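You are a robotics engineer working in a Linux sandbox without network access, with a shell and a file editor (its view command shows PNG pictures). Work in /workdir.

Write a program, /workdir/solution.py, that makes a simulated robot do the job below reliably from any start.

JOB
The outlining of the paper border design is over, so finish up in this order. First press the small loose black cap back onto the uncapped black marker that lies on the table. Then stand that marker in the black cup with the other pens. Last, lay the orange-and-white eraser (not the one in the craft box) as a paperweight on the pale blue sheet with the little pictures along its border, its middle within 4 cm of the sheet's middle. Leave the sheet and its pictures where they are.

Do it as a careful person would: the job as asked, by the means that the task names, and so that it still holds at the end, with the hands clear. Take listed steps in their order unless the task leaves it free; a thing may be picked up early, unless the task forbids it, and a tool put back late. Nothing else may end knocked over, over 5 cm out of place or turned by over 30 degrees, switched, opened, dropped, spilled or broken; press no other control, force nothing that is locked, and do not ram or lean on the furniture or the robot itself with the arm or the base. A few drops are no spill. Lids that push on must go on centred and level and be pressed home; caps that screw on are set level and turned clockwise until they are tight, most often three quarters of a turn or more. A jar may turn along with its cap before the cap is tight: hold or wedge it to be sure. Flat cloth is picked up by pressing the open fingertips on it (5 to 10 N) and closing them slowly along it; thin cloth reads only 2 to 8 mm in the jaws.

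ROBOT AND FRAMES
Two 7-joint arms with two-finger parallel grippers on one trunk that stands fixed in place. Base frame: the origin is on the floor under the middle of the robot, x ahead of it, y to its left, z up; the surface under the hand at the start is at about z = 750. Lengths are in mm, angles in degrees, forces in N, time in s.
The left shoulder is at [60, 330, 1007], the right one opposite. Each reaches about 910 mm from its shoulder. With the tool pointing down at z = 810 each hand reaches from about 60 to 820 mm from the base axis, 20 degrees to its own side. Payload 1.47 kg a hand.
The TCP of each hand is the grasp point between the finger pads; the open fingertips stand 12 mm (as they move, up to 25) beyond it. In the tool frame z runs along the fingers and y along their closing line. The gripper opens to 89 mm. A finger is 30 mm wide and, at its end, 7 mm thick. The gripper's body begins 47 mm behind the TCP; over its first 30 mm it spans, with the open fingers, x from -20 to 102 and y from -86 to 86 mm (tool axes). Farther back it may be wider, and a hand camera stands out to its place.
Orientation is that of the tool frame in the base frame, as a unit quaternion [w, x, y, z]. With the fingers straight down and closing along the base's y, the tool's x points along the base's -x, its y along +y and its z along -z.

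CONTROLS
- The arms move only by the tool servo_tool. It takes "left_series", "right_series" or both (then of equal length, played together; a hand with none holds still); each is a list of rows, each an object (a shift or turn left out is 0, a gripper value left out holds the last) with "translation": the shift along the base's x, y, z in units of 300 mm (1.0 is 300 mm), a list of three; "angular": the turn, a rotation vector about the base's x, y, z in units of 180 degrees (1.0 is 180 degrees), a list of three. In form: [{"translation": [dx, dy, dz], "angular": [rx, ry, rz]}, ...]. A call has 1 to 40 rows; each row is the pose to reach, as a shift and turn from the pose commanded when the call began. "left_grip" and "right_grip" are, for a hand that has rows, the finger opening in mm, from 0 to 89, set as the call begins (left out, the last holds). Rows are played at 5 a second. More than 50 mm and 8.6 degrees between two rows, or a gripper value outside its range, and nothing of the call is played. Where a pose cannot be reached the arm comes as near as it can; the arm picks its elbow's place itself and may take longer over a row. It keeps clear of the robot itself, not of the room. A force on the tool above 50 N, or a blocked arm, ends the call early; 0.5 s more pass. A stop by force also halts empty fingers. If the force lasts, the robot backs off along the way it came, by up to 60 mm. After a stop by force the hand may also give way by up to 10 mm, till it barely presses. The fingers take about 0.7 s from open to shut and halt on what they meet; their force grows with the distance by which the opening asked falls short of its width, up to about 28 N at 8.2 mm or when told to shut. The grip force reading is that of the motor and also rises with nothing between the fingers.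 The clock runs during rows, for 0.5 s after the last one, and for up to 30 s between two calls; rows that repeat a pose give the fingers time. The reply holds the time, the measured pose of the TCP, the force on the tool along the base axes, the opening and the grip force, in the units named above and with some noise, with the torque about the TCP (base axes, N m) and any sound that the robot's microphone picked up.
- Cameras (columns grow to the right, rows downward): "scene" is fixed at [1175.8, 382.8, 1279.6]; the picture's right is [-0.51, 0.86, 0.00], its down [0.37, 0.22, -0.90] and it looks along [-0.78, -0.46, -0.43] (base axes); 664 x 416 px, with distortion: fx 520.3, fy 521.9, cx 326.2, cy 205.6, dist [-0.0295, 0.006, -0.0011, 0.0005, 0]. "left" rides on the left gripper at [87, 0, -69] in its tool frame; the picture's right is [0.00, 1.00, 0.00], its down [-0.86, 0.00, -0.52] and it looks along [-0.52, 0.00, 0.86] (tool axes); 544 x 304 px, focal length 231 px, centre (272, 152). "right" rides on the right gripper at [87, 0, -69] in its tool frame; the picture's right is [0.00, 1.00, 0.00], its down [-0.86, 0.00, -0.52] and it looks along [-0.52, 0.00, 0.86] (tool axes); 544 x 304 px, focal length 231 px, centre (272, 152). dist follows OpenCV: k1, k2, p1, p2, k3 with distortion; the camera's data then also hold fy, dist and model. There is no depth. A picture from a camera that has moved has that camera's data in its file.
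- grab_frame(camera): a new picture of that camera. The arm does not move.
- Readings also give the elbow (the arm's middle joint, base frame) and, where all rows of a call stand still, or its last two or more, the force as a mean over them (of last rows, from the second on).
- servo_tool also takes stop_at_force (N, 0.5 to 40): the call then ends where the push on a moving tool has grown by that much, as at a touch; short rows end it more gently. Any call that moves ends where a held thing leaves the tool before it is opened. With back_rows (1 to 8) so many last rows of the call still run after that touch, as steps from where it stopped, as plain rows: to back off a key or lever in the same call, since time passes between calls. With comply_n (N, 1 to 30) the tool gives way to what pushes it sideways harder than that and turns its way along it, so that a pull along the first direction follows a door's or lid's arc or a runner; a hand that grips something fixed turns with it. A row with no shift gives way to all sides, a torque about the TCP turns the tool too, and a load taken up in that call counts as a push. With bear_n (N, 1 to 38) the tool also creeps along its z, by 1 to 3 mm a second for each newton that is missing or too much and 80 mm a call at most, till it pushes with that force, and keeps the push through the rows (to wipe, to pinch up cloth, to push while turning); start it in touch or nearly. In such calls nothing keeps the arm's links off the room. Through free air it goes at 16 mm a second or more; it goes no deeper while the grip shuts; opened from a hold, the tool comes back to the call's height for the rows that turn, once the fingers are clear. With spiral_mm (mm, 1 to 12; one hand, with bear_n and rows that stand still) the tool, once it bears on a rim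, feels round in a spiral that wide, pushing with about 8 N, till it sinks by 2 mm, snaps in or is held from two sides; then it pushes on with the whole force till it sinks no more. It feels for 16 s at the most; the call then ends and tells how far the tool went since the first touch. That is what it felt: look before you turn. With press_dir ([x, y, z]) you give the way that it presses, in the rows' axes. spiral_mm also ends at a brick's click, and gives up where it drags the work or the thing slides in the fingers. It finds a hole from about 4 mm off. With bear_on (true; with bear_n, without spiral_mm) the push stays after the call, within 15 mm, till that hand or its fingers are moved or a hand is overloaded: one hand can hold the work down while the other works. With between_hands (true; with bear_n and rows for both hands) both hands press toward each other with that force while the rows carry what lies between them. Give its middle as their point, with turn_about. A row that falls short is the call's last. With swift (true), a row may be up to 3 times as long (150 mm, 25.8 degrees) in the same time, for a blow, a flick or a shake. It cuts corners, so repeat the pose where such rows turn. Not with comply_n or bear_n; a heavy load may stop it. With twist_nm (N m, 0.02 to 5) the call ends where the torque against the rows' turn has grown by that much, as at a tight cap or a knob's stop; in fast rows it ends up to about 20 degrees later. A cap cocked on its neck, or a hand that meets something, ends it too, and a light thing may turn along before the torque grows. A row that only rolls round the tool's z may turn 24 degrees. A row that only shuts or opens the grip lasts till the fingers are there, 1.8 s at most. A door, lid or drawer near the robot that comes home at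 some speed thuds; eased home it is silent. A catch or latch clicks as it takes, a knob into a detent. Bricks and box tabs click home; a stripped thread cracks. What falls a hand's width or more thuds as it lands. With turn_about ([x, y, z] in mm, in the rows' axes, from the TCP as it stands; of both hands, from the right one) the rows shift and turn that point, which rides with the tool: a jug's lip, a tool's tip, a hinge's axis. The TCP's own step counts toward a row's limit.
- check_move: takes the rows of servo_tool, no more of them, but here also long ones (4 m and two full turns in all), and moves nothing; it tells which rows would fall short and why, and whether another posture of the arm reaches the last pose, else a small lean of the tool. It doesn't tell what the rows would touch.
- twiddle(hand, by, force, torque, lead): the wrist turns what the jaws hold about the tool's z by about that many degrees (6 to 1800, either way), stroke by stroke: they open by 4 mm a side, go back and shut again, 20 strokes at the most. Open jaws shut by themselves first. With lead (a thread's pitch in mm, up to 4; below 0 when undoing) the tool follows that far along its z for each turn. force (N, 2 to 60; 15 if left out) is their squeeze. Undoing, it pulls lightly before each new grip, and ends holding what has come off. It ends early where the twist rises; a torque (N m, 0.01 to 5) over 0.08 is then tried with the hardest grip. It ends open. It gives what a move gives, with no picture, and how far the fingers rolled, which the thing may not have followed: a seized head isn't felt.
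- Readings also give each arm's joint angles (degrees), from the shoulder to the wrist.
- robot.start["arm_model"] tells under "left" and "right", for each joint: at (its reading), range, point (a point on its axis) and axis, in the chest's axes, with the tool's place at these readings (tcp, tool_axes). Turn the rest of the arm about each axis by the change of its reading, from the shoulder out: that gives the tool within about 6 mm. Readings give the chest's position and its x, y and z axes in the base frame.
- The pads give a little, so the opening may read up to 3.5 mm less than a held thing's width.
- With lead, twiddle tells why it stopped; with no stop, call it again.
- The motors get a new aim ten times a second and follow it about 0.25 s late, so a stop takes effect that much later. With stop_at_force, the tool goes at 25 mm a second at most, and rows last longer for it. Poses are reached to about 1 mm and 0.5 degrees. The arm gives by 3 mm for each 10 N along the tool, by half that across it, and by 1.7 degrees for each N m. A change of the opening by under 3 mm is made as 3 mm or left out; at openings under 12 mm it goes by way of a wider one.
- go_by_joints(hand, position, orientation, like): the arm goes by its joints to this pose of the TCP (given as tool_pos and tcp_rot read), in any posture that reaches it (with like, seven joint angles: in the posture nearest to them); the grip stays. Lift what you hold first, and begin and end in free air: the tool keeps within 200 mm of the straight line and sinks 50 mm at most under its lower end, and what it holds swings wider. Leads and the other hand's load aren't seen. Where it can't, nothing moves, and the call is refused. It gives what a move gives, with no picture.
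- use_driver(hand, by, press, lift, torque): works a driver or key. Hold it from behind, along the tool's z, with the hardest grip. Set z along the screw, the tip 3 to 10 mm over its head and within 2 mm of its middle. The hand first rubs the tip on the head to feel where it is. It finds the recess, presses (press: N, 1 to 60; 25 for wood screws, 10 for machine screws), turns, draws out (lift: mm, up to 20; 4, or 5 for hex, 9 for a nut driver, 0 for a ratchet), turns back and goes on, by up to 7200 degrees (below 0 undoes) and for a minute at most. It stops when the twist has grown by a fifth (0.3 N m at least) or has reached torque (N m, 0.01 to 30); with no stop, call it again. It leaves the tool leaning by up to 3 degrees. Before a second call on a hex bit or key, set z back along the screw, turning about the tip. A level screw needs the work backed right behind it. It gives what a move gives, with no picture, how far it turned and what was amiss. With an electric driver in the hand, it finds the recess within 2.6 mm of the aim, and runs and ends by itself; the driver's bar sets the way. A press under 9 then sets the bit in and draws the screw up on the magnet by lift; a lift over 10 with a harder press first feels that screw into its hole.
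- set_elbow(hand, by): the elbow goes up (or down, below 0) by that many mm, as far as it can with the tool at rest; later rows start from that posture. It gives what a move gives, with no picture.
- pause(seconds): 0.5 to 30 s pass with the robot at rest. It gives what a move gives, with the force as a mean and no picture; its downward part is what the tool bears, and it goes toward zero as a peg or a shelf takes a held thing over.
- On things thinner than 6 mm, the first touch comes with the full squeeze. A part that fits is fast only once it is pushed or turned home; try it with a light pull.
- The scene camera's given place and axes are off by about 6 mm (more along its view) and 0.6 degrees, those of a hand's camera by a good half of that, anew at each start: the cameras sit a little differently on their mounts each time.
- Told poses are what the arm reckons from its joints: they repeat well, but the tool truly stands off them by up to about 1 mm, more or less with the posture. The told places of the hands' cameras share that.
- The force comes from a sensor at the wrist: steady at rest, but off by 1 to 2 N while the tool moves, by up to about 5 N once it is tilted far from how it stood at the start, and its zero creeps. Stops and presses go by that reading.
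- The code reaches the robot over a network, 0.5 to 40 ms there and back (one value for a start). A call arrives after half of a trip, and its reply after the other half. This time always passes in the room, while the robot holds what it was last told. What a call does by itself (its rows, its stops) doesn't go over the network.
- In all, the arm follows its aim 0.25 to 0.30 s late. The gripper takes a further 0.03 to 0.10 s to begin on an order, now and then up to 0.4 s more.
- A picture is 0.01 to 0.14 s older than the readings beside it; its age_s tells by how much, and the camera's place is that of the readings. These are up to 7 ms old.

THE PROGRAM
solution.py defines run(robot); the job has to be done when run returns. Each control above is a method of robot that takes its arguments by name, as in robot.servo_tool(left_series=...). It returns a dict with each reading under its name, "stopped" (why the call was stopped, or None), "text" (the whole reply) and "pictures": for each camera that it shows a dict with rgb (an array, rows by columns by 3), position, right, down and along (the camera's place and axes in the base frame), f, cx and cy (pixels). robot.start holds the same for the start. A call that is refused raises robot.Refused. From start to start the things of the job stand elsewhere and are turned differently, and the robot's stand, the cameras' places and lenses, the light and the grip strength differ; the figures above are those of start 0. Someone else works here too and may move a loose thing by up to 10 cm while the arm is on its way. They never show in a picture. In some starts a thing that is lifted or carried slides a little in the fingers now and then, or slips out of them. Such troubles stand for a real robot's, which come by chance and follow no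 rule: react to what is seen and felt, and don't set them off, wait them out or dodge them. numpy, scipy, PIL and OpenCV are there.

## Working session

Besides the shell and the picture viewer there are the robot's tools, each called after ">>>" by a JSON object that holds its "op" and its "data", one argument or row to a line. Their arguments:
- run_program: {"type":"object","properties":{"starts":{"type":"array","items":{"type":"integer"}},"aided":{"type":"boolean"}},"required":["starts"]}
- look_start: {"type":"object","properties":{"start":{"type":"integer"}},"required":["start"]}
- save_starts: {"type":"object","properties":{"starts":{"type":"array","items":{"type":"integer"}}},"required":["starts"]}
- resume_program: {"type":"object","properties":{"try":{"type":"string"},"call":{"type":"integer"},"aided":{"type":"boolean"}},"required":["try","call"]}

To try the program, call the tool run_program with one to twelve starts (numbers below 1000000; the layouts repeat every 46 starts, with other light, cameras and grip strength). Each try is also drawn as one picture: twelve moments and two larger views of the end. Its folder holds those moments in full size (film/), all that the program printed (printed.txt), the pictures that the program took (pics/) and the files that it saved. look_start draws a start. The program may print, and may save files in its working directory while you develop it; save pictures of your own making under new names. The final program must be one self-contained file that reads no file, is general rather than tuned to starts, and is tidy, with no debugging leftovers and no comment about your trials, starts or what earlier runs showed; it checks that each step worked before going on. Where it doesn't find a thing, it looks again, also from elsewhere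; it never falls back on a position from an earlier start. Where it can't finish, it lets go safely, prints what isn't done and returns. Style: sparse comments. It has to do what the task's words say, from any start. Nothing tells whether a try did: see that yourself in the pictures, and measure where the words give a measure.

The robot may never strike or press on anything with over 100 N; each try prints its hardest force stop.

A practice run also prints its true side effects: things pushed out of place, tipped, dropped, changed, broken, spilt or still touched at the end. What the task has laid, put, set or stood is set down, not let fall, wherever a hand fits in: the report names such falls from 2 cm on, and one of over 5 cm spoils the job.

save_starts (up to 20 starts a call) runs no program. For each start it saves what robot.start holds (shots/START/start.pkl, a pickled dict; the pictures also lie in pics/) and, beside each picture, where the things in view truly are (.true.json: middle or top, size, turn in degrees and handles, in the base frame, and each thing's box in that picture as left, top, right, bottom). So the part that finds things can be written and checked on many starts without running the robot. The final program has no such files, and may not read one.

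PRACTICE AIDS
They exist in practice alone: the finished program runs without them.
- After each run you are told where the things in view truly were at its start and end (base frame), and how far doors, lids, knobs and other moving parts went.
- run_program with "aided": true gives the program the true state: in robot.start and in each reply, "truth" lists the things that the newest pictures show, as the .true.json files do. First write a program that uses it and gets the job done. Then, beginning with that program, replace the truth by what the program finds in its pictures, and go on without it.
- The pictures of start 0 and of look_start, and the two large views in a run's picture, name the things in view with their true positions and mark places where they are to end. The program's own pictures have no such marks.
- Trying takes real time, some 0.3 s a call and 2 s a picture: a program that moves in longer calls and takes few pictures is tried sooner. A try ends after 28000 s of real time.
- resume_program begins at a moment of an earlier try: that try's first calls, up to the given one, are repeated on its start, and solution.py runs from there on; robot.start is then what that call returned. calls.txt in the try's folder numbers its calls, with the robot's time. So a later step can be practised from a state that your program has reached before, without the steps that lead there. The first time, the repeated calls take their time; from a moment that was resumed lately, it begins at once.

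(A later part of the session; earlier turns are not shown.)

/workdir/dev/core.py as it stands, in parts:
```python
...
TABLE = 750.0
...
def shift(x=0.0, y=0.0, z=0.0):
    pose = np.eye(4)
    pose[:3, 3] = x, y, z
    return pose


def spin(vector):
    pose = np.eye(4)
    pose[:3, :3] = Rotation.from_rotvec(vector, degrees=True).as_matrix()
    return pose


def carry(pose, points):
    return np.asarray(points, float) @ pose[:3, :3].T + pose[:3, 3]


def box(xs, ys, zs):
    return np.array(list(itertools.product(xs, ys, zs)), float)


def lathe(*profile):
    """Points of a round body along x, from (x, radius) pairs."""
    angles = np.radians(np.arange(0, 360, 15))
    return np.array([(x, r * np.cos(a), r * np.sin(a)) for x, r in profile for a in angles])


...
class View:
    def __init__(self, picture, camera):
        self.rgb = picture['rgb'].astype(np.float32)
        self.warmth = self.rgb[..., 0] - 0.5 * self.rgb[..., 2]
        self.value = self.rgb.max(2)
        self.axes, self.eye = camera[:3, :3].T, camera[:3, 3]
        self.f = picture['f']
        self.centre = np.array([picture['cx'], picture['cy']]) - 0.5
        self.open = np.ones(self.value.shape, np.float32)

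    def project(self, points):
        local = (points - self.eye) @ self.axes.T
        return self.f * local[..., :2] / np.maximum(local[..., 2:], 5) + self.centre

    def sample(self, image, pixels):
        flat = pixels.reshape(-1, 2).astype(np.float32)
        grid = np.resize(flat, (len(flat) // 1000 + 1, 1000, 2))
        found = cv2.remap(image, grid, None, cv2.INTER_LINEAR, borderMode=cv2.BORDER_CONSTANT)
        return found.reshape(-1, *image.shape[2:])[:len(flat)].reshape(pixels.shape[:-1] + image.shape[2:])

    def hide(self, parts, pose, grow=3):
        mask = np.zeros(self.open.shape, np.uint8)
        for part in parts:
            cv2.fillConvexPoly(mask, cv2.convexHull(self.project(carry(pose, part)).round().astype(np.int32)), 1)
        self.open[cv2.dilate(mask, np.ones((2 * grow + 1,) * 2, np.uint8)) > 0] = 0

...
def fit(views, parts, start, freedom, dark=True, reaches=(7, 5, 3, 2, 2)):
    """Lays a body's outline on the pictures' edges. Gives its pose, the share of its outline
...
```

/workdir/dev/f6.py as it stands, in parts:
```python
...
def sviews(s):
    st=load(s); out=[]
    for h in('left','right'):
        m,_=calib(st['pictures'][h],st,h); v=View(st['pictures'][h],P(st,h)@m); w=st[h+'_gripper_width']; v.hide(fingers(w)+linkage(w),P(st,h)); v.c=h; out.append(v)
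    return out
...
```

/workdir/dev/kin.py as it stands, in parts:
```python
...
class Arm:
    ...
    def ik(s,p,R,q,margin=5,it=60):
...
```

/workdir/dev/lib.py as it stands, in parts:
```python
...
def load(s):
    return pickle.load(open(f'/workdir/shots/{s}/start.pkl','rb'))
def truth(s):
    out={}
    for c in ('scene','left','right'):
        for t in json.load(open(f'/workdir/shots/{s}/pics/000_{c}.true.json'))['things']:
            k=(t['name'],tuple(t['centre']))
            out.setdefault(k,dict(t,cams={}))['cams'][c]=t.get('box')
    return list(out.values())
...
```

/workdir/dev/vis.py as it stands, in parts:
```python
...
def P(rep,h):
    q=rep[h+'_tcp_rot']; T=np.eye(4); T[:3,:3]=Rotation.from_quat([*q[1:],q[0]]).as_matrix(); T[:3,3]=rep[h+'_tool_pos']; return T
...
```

View /workdir/pics/g.png

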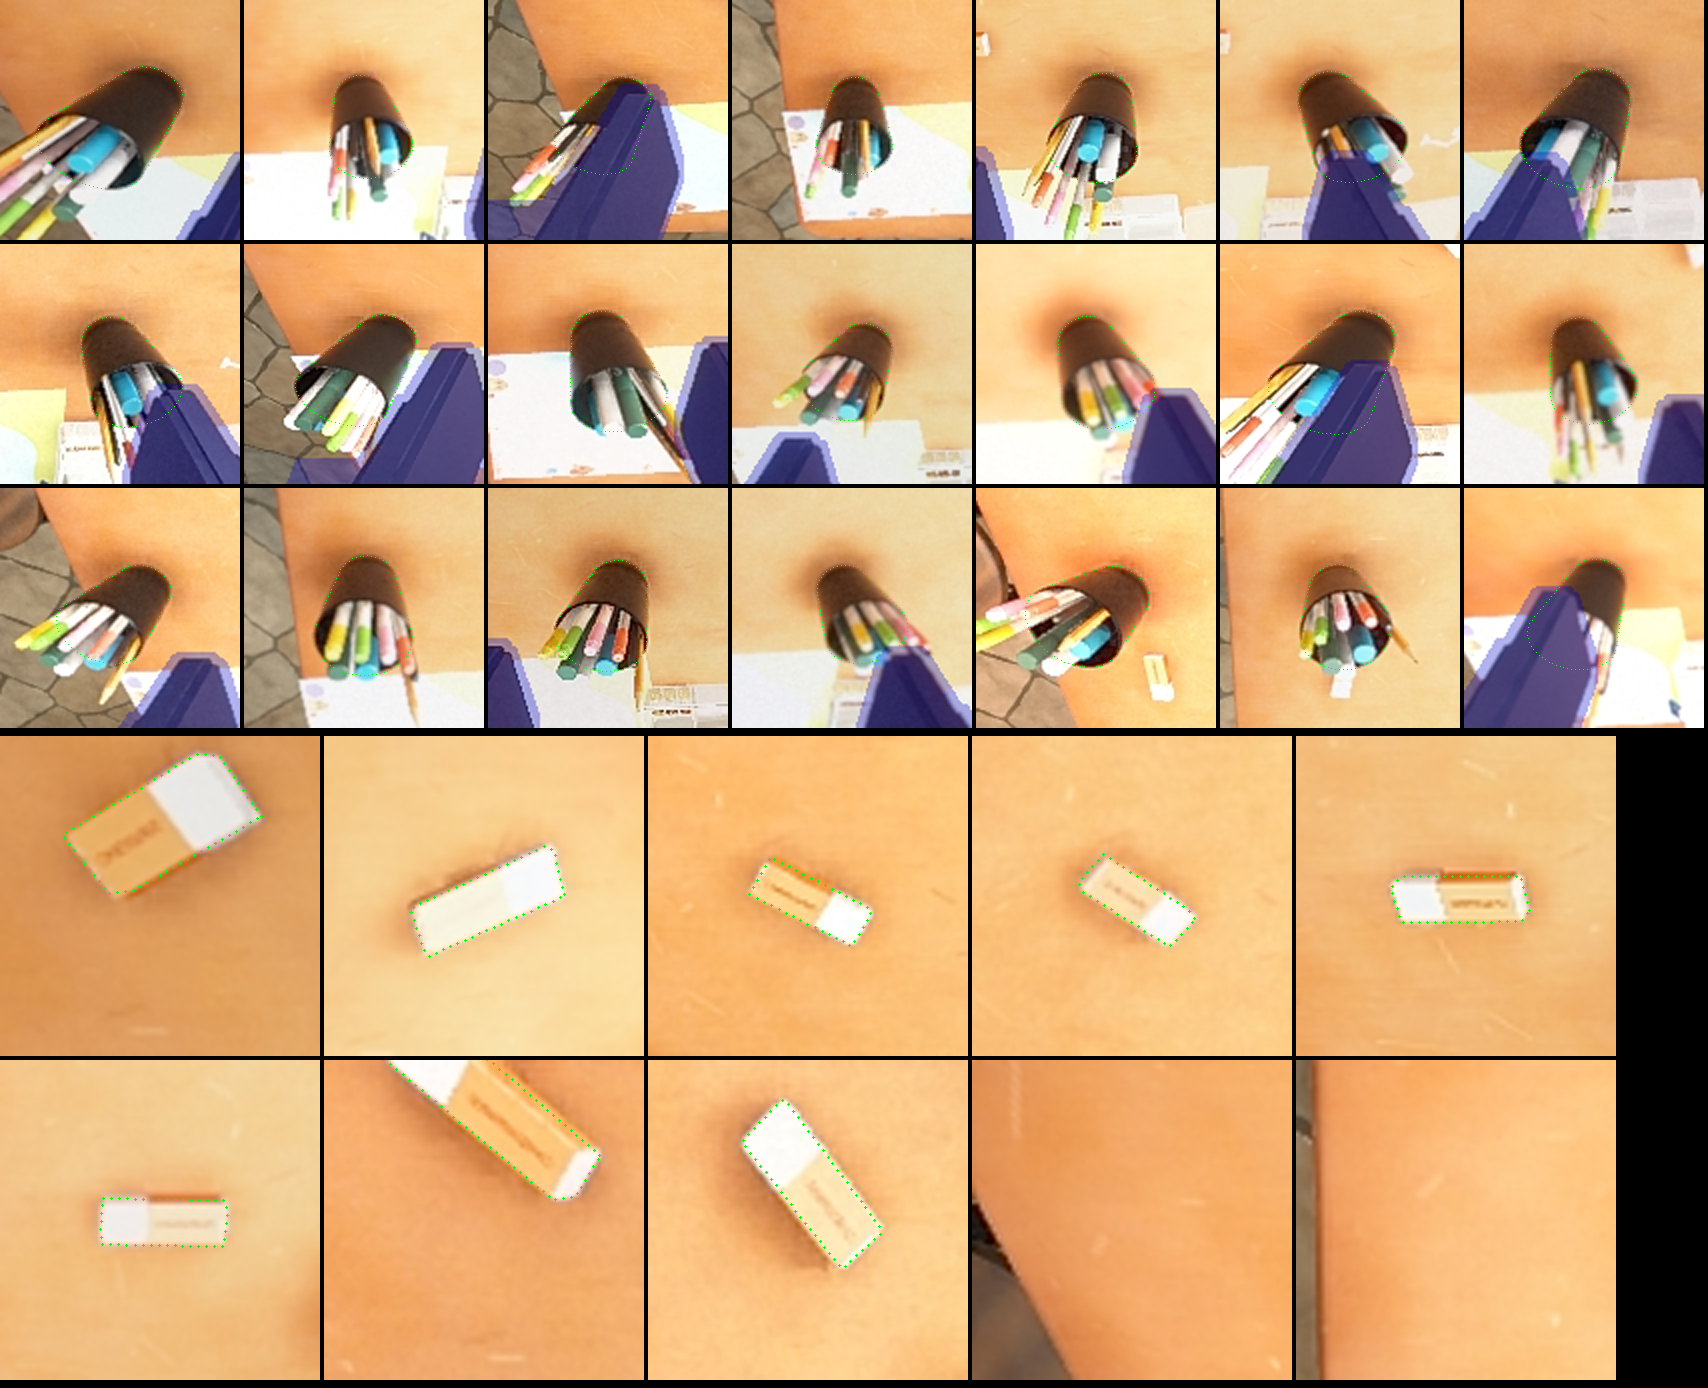

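```bash
cd /workdir/dev && cat > core2.py <<'E'
from core import *
from dataclasses import dataclass
from typing import Callable


def ramp(value, low, high):
    return np.clip((value - low) / (high - low), 0, 1)


def border(length, width, z, inset, outset, counts):
    """Pairs of points just inside and just outside a level rectangle."""
    pairs = []
    for side in (1, -1):
        pairs += [[(x, side * (width / 2 + d), z) for d in (-inset, outset)]
                  for x in np.linspace(-0.42, 0.42, counts[0]) * length]
        pairs += [[(side * (length / 2 + d), y, z) for d in (-inset, outset)]
                  for y in (np.arange(counts[1]) - (counts[1] - 1) / 2) * width / (counts[1] + 1)]
    return np.array(pairs)


def rings(inset, outset, *profile):
    return np.array([[((r + d) * np.cos(a), (r + d) * np.sin(a), z) for d in (-inset, outset)]
                     for z, r in profile for a in np.radians(np.arange(0, 360, 30))])


def black_contrast(inside, outside):
    return (ramp(1 - inside / (outside + 1), 0.25, 0.55) * ramp(outside, 60, 95)).mean(-1)


def eraser_contrast(inside, outside):
    outline = ramp(np.abs(inside - outside)[..., 3:], 5, 30).mean(-1)
    return outline * ramp((inside - outside)[..., :3].min(-1), 0, 30)


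def paper_contrast(inside, outside):
    return ramp(inside - outside, 0, 1).mean(-1) * inside.mean(-1)


@dataclass(eq=False)
class Shape:
    name: str
    parts: list
    height: float
    probes: np.ndarray
    turns: range
    image: str = 'warmth'
    contrast: Callable = black_contrast
    upright: bool = False
    grid: float = 3
    least: float = 0.5

    def resting(self, x, y, yaw):
        return shift(x, y, TABLE + self.height) @ spin(yaw * Z) @ spin(-90 * Y * self.upright)

    def score(self, view, places, yaw):
        probes = carry(spin(yaw * Z), self.probes)
        pixels = view.project(places[:, None, None] + probes)
        values = view.sample(getattr(view, self.image), pixels)
        hidden = view.sample(view.open, pixels).min(-1) < 0.5
        return self.contrast(values[..., 0], np.where(hidden, values[..., 0], values[..., 1]))


BARREL = lathe((-67, 4), (-65, 5.2), (40, 5.3))
CAP_BODY = lathe((-17, 5.6), (0, 5.6), (13, 5.1), (16.5, 2.5))
SEAT = 56.5
MARKER = Shape('marker', [BARREL, lathe((40, 4), (48, 4), (57, 2.8), (62, 1)), lathe((62, 1), (66.7, 0.3))],
               5.5, border(128, 11, 0, 4, 5, (9, 1)), range(0, 180, 4))
CAPPED = Shape('marker', [BARREL, CAP_BODY + SEAT * X], 5.8, border(136, 11, 0, 4, 5, (9, 1)), range(0, 180, 4))
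CAP = Shape('cap', [CAP_BODY], 17, rings(4, 4, (-14, 5.6), (12, 5.6)), range(1), upright=True, grid=2)
LYING_CAP = Shape('cap', [CAP_BODY], 6.2, border(33, 11, 0, 4, 5, (3, 1)), range(0, 180, 15), grid=2)
CUP = Shape('cup', [lathe((-45, 30), (45, 42))], 45, rings(6, 8, (-43, 30), (0, 36), (44, 42)), range(1),
            upright=True, grid=6)
ERASER = Shape('eraser', [box((-30.5, 30.5), (-10.5, 10.5), [6])], 6,
               np.vstack([[[(x, y, 6), (-x / 2 + 12, y, 6)] for x, y in ((17, 6), (24, 0), (17, -6))],
                          border(61, 21, 6, 3.5, 3.5, (5, 2))]), range(0, 360, 8), 'pallor', eraser_contrast)
SHEET = Shape('sheet', [box((-108, 108), (-139.5, 139.5), [0])], 0, border(216, 279, 0, 14, 12, (7, 7)),
              range(0, 180, 5), 'paper', paper_contrast, grid=8)


def seeds(view, shape):
    """Places on the table at which the picture could show this shape."""
    rows, columns = np.nonzero(view.open > 0)
    rays = np.column_stack([(np.column_stack([columns, rows]) - view.centre) / view.f, np.ones(len(rows))]) @ view.axes
    depth = (TABLE + shape.height - view.eye[2]) / np.minimum(rays[:, 2], -1e-3)
    places = view.eye + rays * depth[:, None]
    keep = (np.abs(places[:, :2] - [550, 100]) < [420, 520]).all(1) & (depth < 700)
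    span = np.ones((int(np.clip(30 * view.f / (view.eye[2] - TABLE), 9, 61)),) * 2, np.uint8)
    if shape is ERASER:
        keep &= (cv2.dilate(view.paper, span) > 0.5)[rows, columns] & (view.value > 130)[rows, columns]
        keep &= (view.rgb[..., 0] > view.rgb[..., 2] + 8)[rows, columns]
    elif shape is SHEET:
        keep &= view.paper[rows, columns] > 0.5
    elif shape is CUP:
        keep &= cv2.erode(view.warmth, span)[rows, columns] < 50
    else:
        keep &= (view.warmth < 0.55 * cv2.morphologyEx(view.warmth, cv2.MORPH_CLOSE, span) - 10)[rows, columns]
    cells = np.unique(np.round(places[keep, :2] / shape.grid) @ [1, 1j]) * shape.grid
    return np.column_stack([cells.real, cells.imag, np.full(len(cells), TABLE + shape.height)])


def refine(view, shape, pose):
    freedom = [0, 8, 8, 0, 0, 0] if shape.upright else [8, 8, 0, 0, 0, 8]
    return fit([view], shape.parts, pose, np.array(freedom), shape.image == 'warmth')


def detect(view, shape, tries=5):
    places = seeds(view, shape)
    if not len(places):
        return []
    scores = np.array([shape.score(view, places, yaw) for yaw in shape.turns])
    best, yaws = scores.max(0), np.array(shape.turns)[scores.argmax(0)]
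    found = []
    for _ in range(tries):
        i = best.argmax()
        if best[i] < 0.1:
            break
        flips = (0, 180) if shape.image == 'warmth' and not shape.upright else (0,)
        pose, seen, support, _ = max((refine(view, shape, shape.resting(*places[i, :2], yaws[i] + flip))
                                   for flip in flips), key=lambda result: result[2])
        yaw = np.degrees(np.arctan2(pose[1, 0], pose[0, 0])) * (not shape.upright)
        found.append((pose, seen, support, best[i], shape.score(view, pose[None, :3, 3], yaw)[0]))
        best[np.linalg.norm(places - places[i], axis=1) < 5 * shape.grid] = 0
    return found
E
python - <<'E'
s=open('core.py').read()
s=s.replace('''        self.value = self.rgb.max(2)
''','''        self.value = self.rgb.max(2)
        self.pallor = self.rgb[..., 1] + self.rgb[..., 2]
        self.paper = np.clip((self.rgb[..., 2] / (self.rgb[..., 0] + 1) - 0.75) / 0.15, 0, 1) * np.clip((self.value - 120) / 40, 0, 1)
''')
open('core.py','w').write(s)
E
cat > f7.py <<'E'
from f6 import *
from core2 import *
import time,sys
sh=eval(sys.argv[1]); name={'marker':'permanent marker','cap':'permanent marker cap','cup':'pen cup','eraser':'eraser','sheet':'border sheet'}[sh.name]
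G=[];B=[];tt=[]
for s in range(60):
    T=truth(s); t=one(T,name); m=one(T,'permanent marker'); cup=one(T,'pen cup')
    c=np.array(t['centre']) if t else (np.array(m['centre'])+[13,-180,11] if sh.name=='cap' else None)
    if c is None: continue
    for v in sviews(s):
        if sh is not CUP and cup: v.hide([lathe((0,32),(92,44),(170,56))],shift(*cup['centre'][:2],750)@spin(-90*Y),0)
        t0=time.time(); F=detect(v,sh); tt.append(time.time()-t0)
        vis=v.sample(v.open,v.project(carry(sh.resting(*c[:2],(t or m)['yaw']+(90 if sh is MARKER else 0) if 'yaw' in (t or m) else 4),np.vstack(sh.parts)))).mean()
        good=[f for f in F if np.linalg.norm(f[0][:2,3]-c[:2])<(15 if sh is not SHEET else 25)]
        if good:
            f=good[0]; G.append((s,v.c,vis,*f[1:],*(f[0][:2,3]-c[:2]),np.degrees(np.arctan2(f[0][1,0],f[0][0,0]))))
        elif vis>0.7: print('miss',s,v.c,round(vis,2))
        B+=[(s,v.c,*f[1:],*f[0][:2,3]) for f in F if np.linalg.norm(f[0][:2,3]-c[:2])>(25 if sh is not SHEET else 25)]
print('time',np.mean(tt),np.max(tt),'n',len(G))
A=np.array([g[2:] for g in G]); A=A[A[:,0]>0.7]; print('pct vis seen support coarse fine dx dy yaw'); print(np.percentile(A,[0,5,50,95,100],axis=0))
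for g in sorted([g for g in G if g[2]>0.7],key=lambda g:g[4]*g[6])[:5]: print('weak',g[:2],np.array(g[2:]))
for b in sorted(B,key=lambda b:-b[3]*b[5])[:7]: print('false',b[:2],np.array(b[2:]))
E
(for k in MARKER CAP LYING_CAP; do echo == $k; python f7.py $k; done) > /tmp/a.txt 2>&1 & (for k in CUP SHEET ERASER; do echo == $k; python f7.py $k; done) > /tmp/b.txt 2>&1; wait; cat /tmp/a.txt /tmp/b.txt
```

```text
== MARKER
/workdir/dev/core2.py:27: RuntimeWarning: divide by zero encountered in divide
  return (ramp(1 - inside / (outside + 1), 0.25, 0.55) * ramp(outside, 60, 95)).mean(-1)
time 0.3682656486829122 0.6642658710479736 n 116
pct vis seen support coarse fine dx dy yaw
[[ 0.85  0.87  0.65  0.53  0.38 -3.88 -7.79 -0.82]
 [ 1.    0.98  0.74  0.78  0.64 -3.05 -3.59 -0.52]
 [ 1.    1.    0.87  0.94  0.88 -0.18  0.25  0.02]
 [ 1.    1.    0.94  1.    0.99  3.29  3.37  0.87]
 [ 1.    1.    0.97  1.    1.    5.14  5.93  1.3 ]]
weak (50, 'left') [ 1.    1.    0.92  0.54  0.38  1.5   3.98 -0.08]
weak (9, 'left') [ 1.    1.    0.87  0.53  0.52 -1.16 -0.07  0.22]
weak (5, 'right') [1.   1.   0.86 0.74 0.58 5.14 2.33 0.33]
weak (47, 'right') [ 1.    1.    0.84  0.86  0.61  2.69 -3.06 -0.2 ]
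weak (10, 'left') [ 1.    1.    0.68  0.92  0.78  0.67 -0.49  0.42]
false (22, 'right') [  0.72   0.93   0.65   0.7  359.69 182.53]
false (55, 'left') [  0.82   0.85   0.66   0.73 357.31 229.13]
false (13, 'left') [  0.67   0.89   0.55   0.63 350.78 229.03]
false (49, 'left') [  1.     0.74   0.64   0.76 359.73 229.59]
false (47, 'left') [  0.86   0.8    0.77   0.7  360.49 280.03]
false (47, 'left') [  0.86   0.79   0.68   0.69 360.3  280.02]
false (25, 'left') [  0.79   0.85   0.63   0.63 360.56 229.46]
== CAP
/workdir/dev/core2.py:27: RuntimeWarning: divide by zero encountered in divide
  return (ramp(1 - inside / (outside + 1), 0.25, 0.55) * ramp(outside, 60, 95)).mean(-1)
miss 16 right 1.0
time 0.08827844063440958 0.19353556632995605 n 119
pct vis seen support coarse fine dx dy yaw
[[ 1.    1.    0.68  0.54  0.46 -4.73 -4.77  0.  ]
 [ 1.    1.    0.79  0.77  0.71 -2.69 -3.11  0.  ]
 [ 1.    1.    0.94  0.86  0.83 -0.23  0.17  0.  ]
 [ 1.    1.    0.99  0.89  0.87  2.22  2.92  0.  ]
 [ 1.    1.    0.99  0.91  0.9   3.88  4.31  0.  ]]
weak (32, 'left') [1.   1.   0.68 0.55 0.53 1.26 2.15 0.  ]
weak (9, 'left') [ 1.    1.    0.93  0.54  0.46 -1.01  0.07  0.  ]
weak (50, 'left') [1.   1.   0.88 0.64 0.61 0.39 3.69 0.  ]
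weak (47, 'right') [ 1.    1.    0.85  0.81  0.64  1.79 -2.03  0.  ]
weak (5, 'right') [1.   1.   0.73 0.77 0.77 3.33 0.56 0.  ]
false (3, 'left') [  1.     0.74   0.92   0.84 325.74 229.29]
false (44, 'left') [  1.     0.75   0.84   0.82 376.14 230.03]
false (20, 'left') [  1.     0.71   0.89   0.86 324.27 232.73]
false (34, 'left') [  1.     0.75   0.9    0.8  325.22 183.4 ]
false (55, 'left') [  1.     0.69   0.89   0.87 322.33 228.84]
false (23, 'left') [  1.     0.63   0.92   0.93 326.89 230.27]
false (46, 'left') [  1.     0.67   0.92   0.86 325.26 230.89]
== LYING_CAP
/workdir/dev/core2.py:27: RuntimeWarning: divide by zero encountered in divide
  return (ramp(1 - inside / (outside + 1), 0.25, 0.55) * ramp(outside, 60, 95)).mean(-1)
miss 0 left 1.0
miss 0 right 1.0
miss 1 left 1.0
miss 1 right 1.0
miss 2 left 1.0
miss 2 right 1.0
miss 3 left 1.0
miss 3 right 1.0
miss 4 left 1.0
miss 5 left 1.0
miss 5 right 1.0
miss 6 right 1.0
miss 7 left 1.0
miss 7 right 1.0
miss 8 left 1.0
miss 8 right 1.0
miss 9 left 1.0
miss 9 right 1.0
miss 10 left 1.0
miss 11 left 1.0
miss 11 right 1.0
miss 12 left 1.0
miss 12 right 1.0
miss 13 left 1.0
miss 13 right 1.0
miss 14 left 1.0
miss 15 left 1.0
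miss 16 left 1.0
miss 16 right 1.0
miss 17 left 1.0
miss 18 left 1.0
miss 19 left 1.0
miss 19 right 1.0
miss 20 left 1.0
miss 20 right 1.0
miss 21 left 1.0
miss 21 right 1.0
miss 22 left 1.0
miss 22 right 1.0
miss 23 left 1.0
miss 23 right 1.0
miss 24 left 1.0
miss 24 right 1.0
miss 25 left 1.0
miss 25 right 1.0
miss 26 left 1.0
miss 27 left 1.0
miss 27 right 1.0
miss 28 left 1.0
miss 28 right 1.0
miss 29 left 1.0
miss 29 right 1.0
miss 30 left 1.0
miss 30 right 1.0
miss 31 right 1.0
miss 32 left 1.0
miss 32 right 1.0
miss 33 left 1.0
miss 33 right 1.0
miss 34 left 1.0
miss 34 right 1.0
miss 35 left 1.0
miss 35 right 1.0
miss 36 left 1.0
miss 36 right 1.0
miss 37 left 1.0
miss 37 right 1.0
miss 38 left 1.0
miss 38 right 1.0
miss 39 left 1.0
miss 39 right 1.0
miss 40 left 1.0
miss 40 right 1.0
miss 41 right 1.0
miss 42 left 1.0
miss 42 right 1.0
miss 43 left 1.0
miss 43 right 1.0
miss 44 left 1.0
miss 44 right 1.0
miss 45 left 1.0
miss 45 right 1.0
miss 46 left 1.0
miss 46 right 1.0
miss 47 left 1.0
miss 47 right 1.0
miss 48 left 1.0
miss 48 right 1.0
miss 49 left 1.0
miss 49 right 1.0
miss 50 left 1.0
miss 50 right 1.0
miss 51 left 1.0
miss 51 right 1.0
miss 52 left 1.0
miss 52 right 1.0
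miss 53 left 1.0
miss 53 right 1.0
miss 54 left 1.0
miss 54 right 1.0
miss 55 left 1.0
miss 55 right 1.0
miss 56 left 1.0
miss 57 left 1.0
miss 57 right 1.0
miss 58 left 1.0
miss 58 right 1.0
miss 59 left 1.0
miss 59 right 1.0
time 0.16236881415049234 0.2980794906616211 n 11
pct vis seen support coarse fine dx dy yaw
[[   1.      1.      0.61    0.75    0.56   -1.38   -9.84 -112.66]
 [   1.      1.      0.63    0.76    0.59   -0.73   -7.   -107.16]
 [   1.      1.      0.72    0.89    0.62    1.74    6.42   75.18]
 [   1.      1.      0.84    1.      0.89    5.39   11.04  111.64]
 [   1.      1.      0.9     1.      0.91    6.56   12.41  116.1 ]]
weak (6, 'left') [  1.     1.     0.66   0.76   0.56   0.29   2.74 116.1 ]
weak (41, 'left') [  1.     1.     0.61   0.79   0.62   4.21  -9.84 107.18]
weak (14, 'right') [ 1.    1.    0.68  0.82  0.62  6.56  6.42 47.43]
weak (15, 'right') [ 1.    1.    0.68  0.85  0.62  0.8   9.67 75.18]
weak (56, 'right') [ 1.    1.    0.71  1.    0.62  1.74  9.32 75.24]
false (26, 'left') [  1.     0.87   0.88   0.87 338.46 179.85]
false (3, 'left') [  1.     0.86   0.89   0.88 336.99 229.49]
false (4, 'left') [  1.     0.74   1.     1.   844.35  50.57]
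false (6, 'left') [  1.     0.85   0.88   0.87 337.66 231.7 ]
false (34, 'left') [  1.     0.85   0.88   0.87 337.15 183.46]
false (43, 'left') [  1.     0.83   0.89   0.89 334.39 229.99]
false (47, 'left') [  1.     0.86   0.81   0.86 336.11 279.82]
== CUP
/workdir/dev/core2.py:27: RuntimeWarning: divide by zero encountered in divide
  return (ramp(1 - inside / (outside + 1), 0.25, 0.55) * ramp(outside, 60, 95)).mean(-1)
time 0.16897242069244384 0.3162369728088379 n 116
pct vis seen support coarse fine dx dy yaw
[[ 0.71  0.63  0.49  0.37  0.32 -5.02 -6.45  0.  ]
 [ 0.82  0.75  0.63  0.46  0.39 -0.68 -3.92  0.  ]
 [ 1.    1.    0.73  0.54  0.52  1.99 -0.41  0.  ]
 [ 1.    1.    0.83  0.63  0.62  5.27  4.04  0.  ]
 [ 1.    1.    0.89  0.66  0.66  8.36  5.88  0.  ]]
weak (28, 'right') [ 1.    1.    0.55  0.37  0.34  1.16 -2.19  0.  ]
weak (28, 'left') [ 1.    1.    0.51  0.49  0.37  4.08 -3.91  0.  ]
weak (58, 'left') [ 1.    1.    0.63  0.5   0.35  2.31 -2.58  0.  ]
weak (32, 'right') [ 1.    1.    0.49  0.55  0.48 -0.01 -0.51  0.  ]
weak (6, 'left') [0.75 0.65 0.77 0.38 0.32 1.71 1.48 0.  ]
false (46, 'right') [  1.     0.39   0.44   0.45 625.76 -72.41]
false (30, 'left') [  1.     0.34   0.55   0.5  540.74  52.91]
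false (0, 'right') [  1.     0.39   0.43   0.43 623.24 -71.73]
false (33, 'left') [  1.     0.33   0.47   0.46 509.32 -33.13]
false (2, 'left') [  1.     0.33   0.45   0.45 605.07  71.35]
false (42, 'left') [  1.     0.38   0.44   0.39 610.94  53.73]
false (39, 'right') [   1.      0.38    0.34    0.38  717.79 -116.64]
== SHEET
miss 0 left 0.75
miss 0 right 1.0
miss 1 left 0.75
miss 3 left 0.75
miss 4 left 0.75
miss 9 left 0.75
miss 10 left 0.75
miss 11 right 1.0
miss 17 left 0.75
miss 17 right 1.0
miss 18 left 0.75
miss 20 left 0.75
miss 25 right 0.94
miss 26 right 0.75
miss 27 left 0.75
miss 27 right 1.0
miss 32 left 0.75
miss 38 left 0.75
miss 39 left 0.75
miss 46 right 1.0
miss 50 right 1.0
miss 51 left 0.75
miss 53 right 1.0
miss 54 left 1.0
miss 55 left 0.75
miss 56 left 0.75
miss 58 left 0.75
time 0.4868029495080312 0.9220654964447021 n 56
pct vis seen support coarse fine dx dy yaw
[[   0.75    0.53    0.61    0.13    0.13   -8.35  -21.55 -176.16]
 [   0.75    0.62    0.63    0.2     0.21   -5.34   -6.76    2.57]
 [   1.      0.97    0.81    0.51    0.42   -0.56   -2.41    3.56]
 [   1.      1.      0.89    0.76    0.69    6.11    2.62    4.84]
 [   1.      1.      0.93    0.82    0.79   10.14    8.52    5.76]]
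weak (28, 'left') [ 0.75  0.76  0.76  0.17  0.14  1.95 -2.92  3.82]
weak (1, 'right') [ 0.75  0.67  0.85  0.13  0.13 -3.95  1.24  3.82]
weak (58, 'right') [ 0.75  0.58  0.63  0.18  0.2   5.62 -1.67  4.85]
weak (12, 'right') [ 0.75  0.73  0.61  0.31  0.22 10.14  8.52  5.76]
weak (57, 'right') [  1.     0.7    0.64   0.24   0.23   6.17 -21.55   2.48]
false (55, 'right') [  1.     0.57   0.38   0.42 784.76 -80.83]
false (13, 'right') [  1.     0.46   0.43   0.49 787.31 -78.2 ]
false (23, 'right') [  1.     0.6    0.38   0.37 785.51 -80.28]
false (29, 'right') [   1.      0.53    0.24    0.41  844.23 -135.67]
false (40, 'left') [  0.74   0.49   0.5    0.44 856.88 143.42]
false (46, 'left') [  0.68   0.68   0.33   0.31 860.22  48.14]
false (55, 'right') [   1.      0.57    0.25    0.37  788.9  -136.85]
== ERASER
miss 16 right 1.0
miss 28 left 0.75
miss 28 right 0.75
miss 34 left 0.7
miss 57 left 0.75
time 2.1223904450734454 3.3331661224365234 n 96
pct vis seen support coarse fine dx dy yaw
[[   0.98    0.98    0.51    0.98    0.02   -9.82   -3.67 -179.31]
 [   1.      1.      0.64    1.      0.95   -4.68   -2.87 -160.68]
 [   1.      1.      0.79    1.      1.     -1.43    0.99   30.34]
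 [   1.      1.      0.9     1.      1.      2.12    4.75  113.54]
 [   1.      1.      0.94    1.      1.      3.07    7.44  135.45]]
weak (46, 'left') [  1.     1.     0.56   1.     0.02  -4.71   7.44 112.7 ]
weak (7, 'left') [ 1.    1.    0.75  1.    0.47  0.13  3.32 97.32]
weak (22, 'left') [ 1.    1.    0.51  0.98  0.94 -3.16  6.23 44.87]
weak (45, 'left') [   1.      1.      0.56    1.      1.     -1.31   -0.62 -151.98]
weak (10, 'left') [   1.      1.      0.56    1.      1.     -2.23    0.14 -107.52]
false (24, 'right') [  0.89   0.69   0.93   0.89 822.02  55.61]
false (6, 'left') [  1.     0.63   0.99   0.95 903.35 397.43]
false (7, 'left') [  1.     0.64   1.     0.9  592.03 361.57]
false (23, 'left') [  1.     0.58   1.     0.99 521.62 417.92]
false (21, 'right') [  1.     0.64   0.93   0.86 536.39 361.67]
false (41, 'right') [  1.     0.56   1.     0.99 953.13 445.97]
false (15, 'right') [  1.     0.65   0.94   0.83 856.71 344.69]
```

```bash
cd /workdir/dev && python - <<'E'
from f6 import *
from core2 import *
import collections
N=collections.defaultdict(list)
for s in range(46):
    for t in truth(s): N[t['name']].append(t)
m0={s:one(truth(s),'permanent marker') for s in range(46)}
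for n,l in N.items():
    if 'cap' in n or 'cut-out' in n: continue
    c=np.array([t['centre'] for t in l]); print(n,len(l),c.min(0),c.max(0),l[0].get('size'))
ims=[]
for s,h in((0,1),(11,1),(17,1),(27,1),(54,0),(16,1),(55,1),(13,1)):
    v=sviews(s)[h]; c=v.project(np.array(one(truth(s),'border sheet')['centre'])).astype(int); a=np.clip(c-[110,70],0,[324,164])
    r=v.rgb[a[1]:a[1]+140,a[0]:a[0]+220]
    ims.append(np.vstack([r[:,:,::-1],np.repeat(255*v.paper[a[1]:a[1]+140,a[0]:a[0]+220,None],3,2),np.repeat(np.clip(128+2*(r[...,2:]-r[...,:1]),0,255),3,2)]).astype(np.uint8))
cv2.imwrite('/workdir/pics/g.png',hs(ims))
E
```

```text
permanent marker 46 [387. 180. 756.] [437. 280. 756.] [11.0, 11.0, 134.0]
pen cup 46 [ 439. -218.  796.] [704. 202. 796.] [84.0, 82.0, 92.0]
eraser 46 [ 233. -234.  756.] [665. 117. 756.] [62.0, 22.0, 12.0]
border sheet 46 [ 787. -156.  750.] [837. -55. 750.] None
pencil 30 [ 447. -171.  839.] [664. 196. 840.] [8.0, 7.0, 172.0]
rubber roller 4 [534. 384. 762.] [534. 384. 762.] [146.0, 72.0, 23.0]
ballpoint pen 11 [ 520. -152.  821.] [627. 143. 821.] [8.0, 8.0, 134.0]
gel pen 9 [ 520. -190.  824.] [633. 205. 824.] [9.0, 9.0, 140.0]
paint marker 14 [ 474. -137.  815.] [644.  98. 815.] [16.0, 16.0, 122.0]
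felt pen 60 [ 431. -231.  826.] [634. 234. 830.] [9.0, 9.0, 144.0]
whiteboard marker 19 [ 464. -190.  818.] [637. 202. 819.] [16.0, 16.0, 129.0]
highlighter 4 [490.  39. 807.] [562.  90. 807.] [18.0, 18.0, 106.0]
```

View /workdir/pics/g.png

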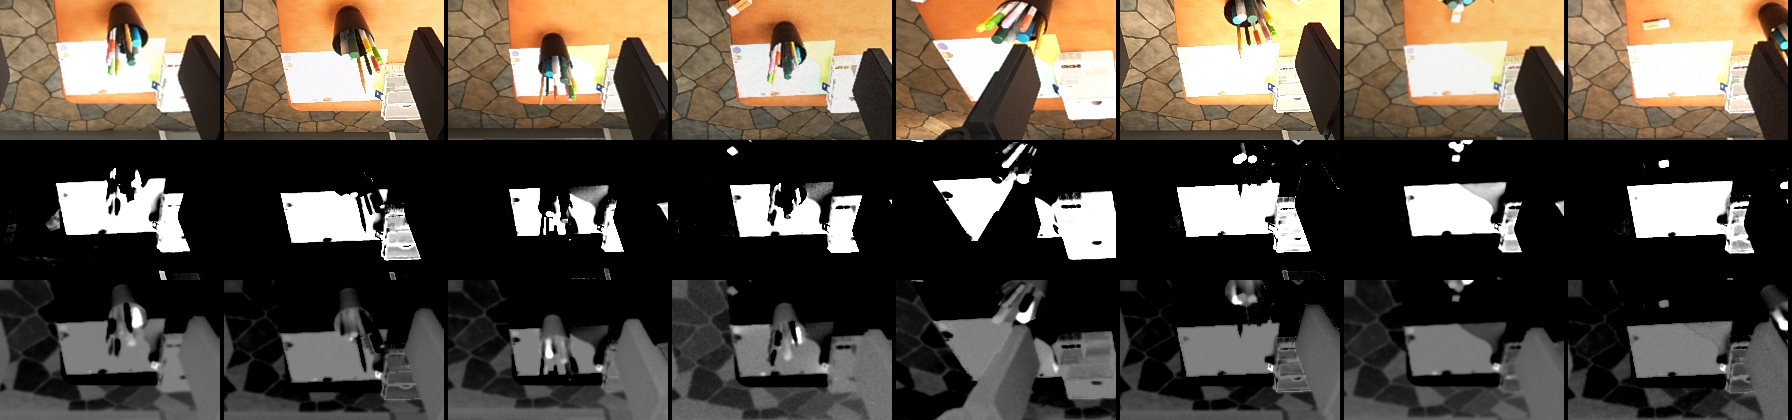

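```bash
cd /workdir/dev && python - <<'E'
from f4 import *
from kin import Arm
S={'left':np.array([60,330,1007.]),'right':np.array([60,-330,1007.])}
out={'left':[],'right':[]}
for s in range(60):
    st=load(s)
    for h in S:
        T=P(st,h); hd=np.degrees(np.arctan2(T[1,0],T[0,0])); d=T[:2,3]-S[h][:2]; az=np.degrees(np.arctan2(d[1],d[0]))
        out[h].append([(hd-az+180)%360-180,st[h+'_joint angles'][6],*T[:3,3]])
for h in S: a=np.array(out[h]); print(h,a.min(0),a.max(0))
st=load(0); print(st['arm_model']['right']['range'])
def tool(p,h,t): return shift(*p)@spin(h*Z)@spin(-t*Y)@np.diag([1,-1,-1,1.])
def wrist(T,S):
    z=T[:3,2]; W=T[:3,3]-247*z; v=W-S; v=v-(v@z)*z; return W-76*v/np.linalg.norm(v)
A=Arm(st['arm_model']['right'],np.array(st['chest position'])); q0=np.array(st['right_joint angles']); q0[6]=0
rng=np.random.default_rng(0); R=[]
for i in range(400):
    p=[rng.uniform(230,850),rng.uniform(-250,200),rng.uniform(775,1100)]; d=np.array(p[:2])-S['right'][:2]; az=np.degrees(np.arctan2(d[1],d[0]))
    T=tool(p,az+rng.uniform(-120,120),rng.uniform(-20,45)); q,e=A.ik(T[:3,3],T[:3,:3],q0,it=150); R.append((np.linalg.norm(wrist(T,S['right'])-S['right']),e<1))
R=np.array(R)
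for lo,hi in((0,150),(150,200),(200,300),(300,500),(500,600),(600,620),(620,635),(635,645),(645,660),(660,900)):
    m=(R[:,0]>=lo)&(R[:,0]<hi); print(lo,hi,m.sum(),R[m,1].mean() if m.any() else '')
E
cat /workdir/runs/007_start18/calls.txt | sed -n '1,6p' | cut -c1-300; ls /workdir/runs/007_start18
```

```text
left [-165.7 -157.   334.5   89.6 1054.1] [ 173.33  167.1   454.5   375.3  1162.3 ]
right [ 140.89 -149.7   330.2  -249.   1053.2 ] [ 167.35 -135.5   460.7   -41.7  1162.  ]
[[-175.0, 175.0], [-116.0, 118.0], [-175.0, 175.0], [-3.0, 181.0], [-175.0, 175.0], [-95.0, 178.0], [-175.0, 175.0]]
0 150 4 0.5
150 200 2 1.0
200 300 30 1.0
300 500 138 1.0
500 600 86 1.0
600 620 17 1.0
620 635 8 1.0
635 645 9 1.0
645 660 13 0.46153846153846156
660 900 92 0.0
1 3.4 s servo_tool
2 6.7 s servo_tool
3 6.8 s grab_frame
4 7.9 s servo_tool
5 8.0 s grab_frame
6 9.3 s servo_tool
calls.txt
film
film.png
log.pkl
pics
printed.txt
solution.py
```

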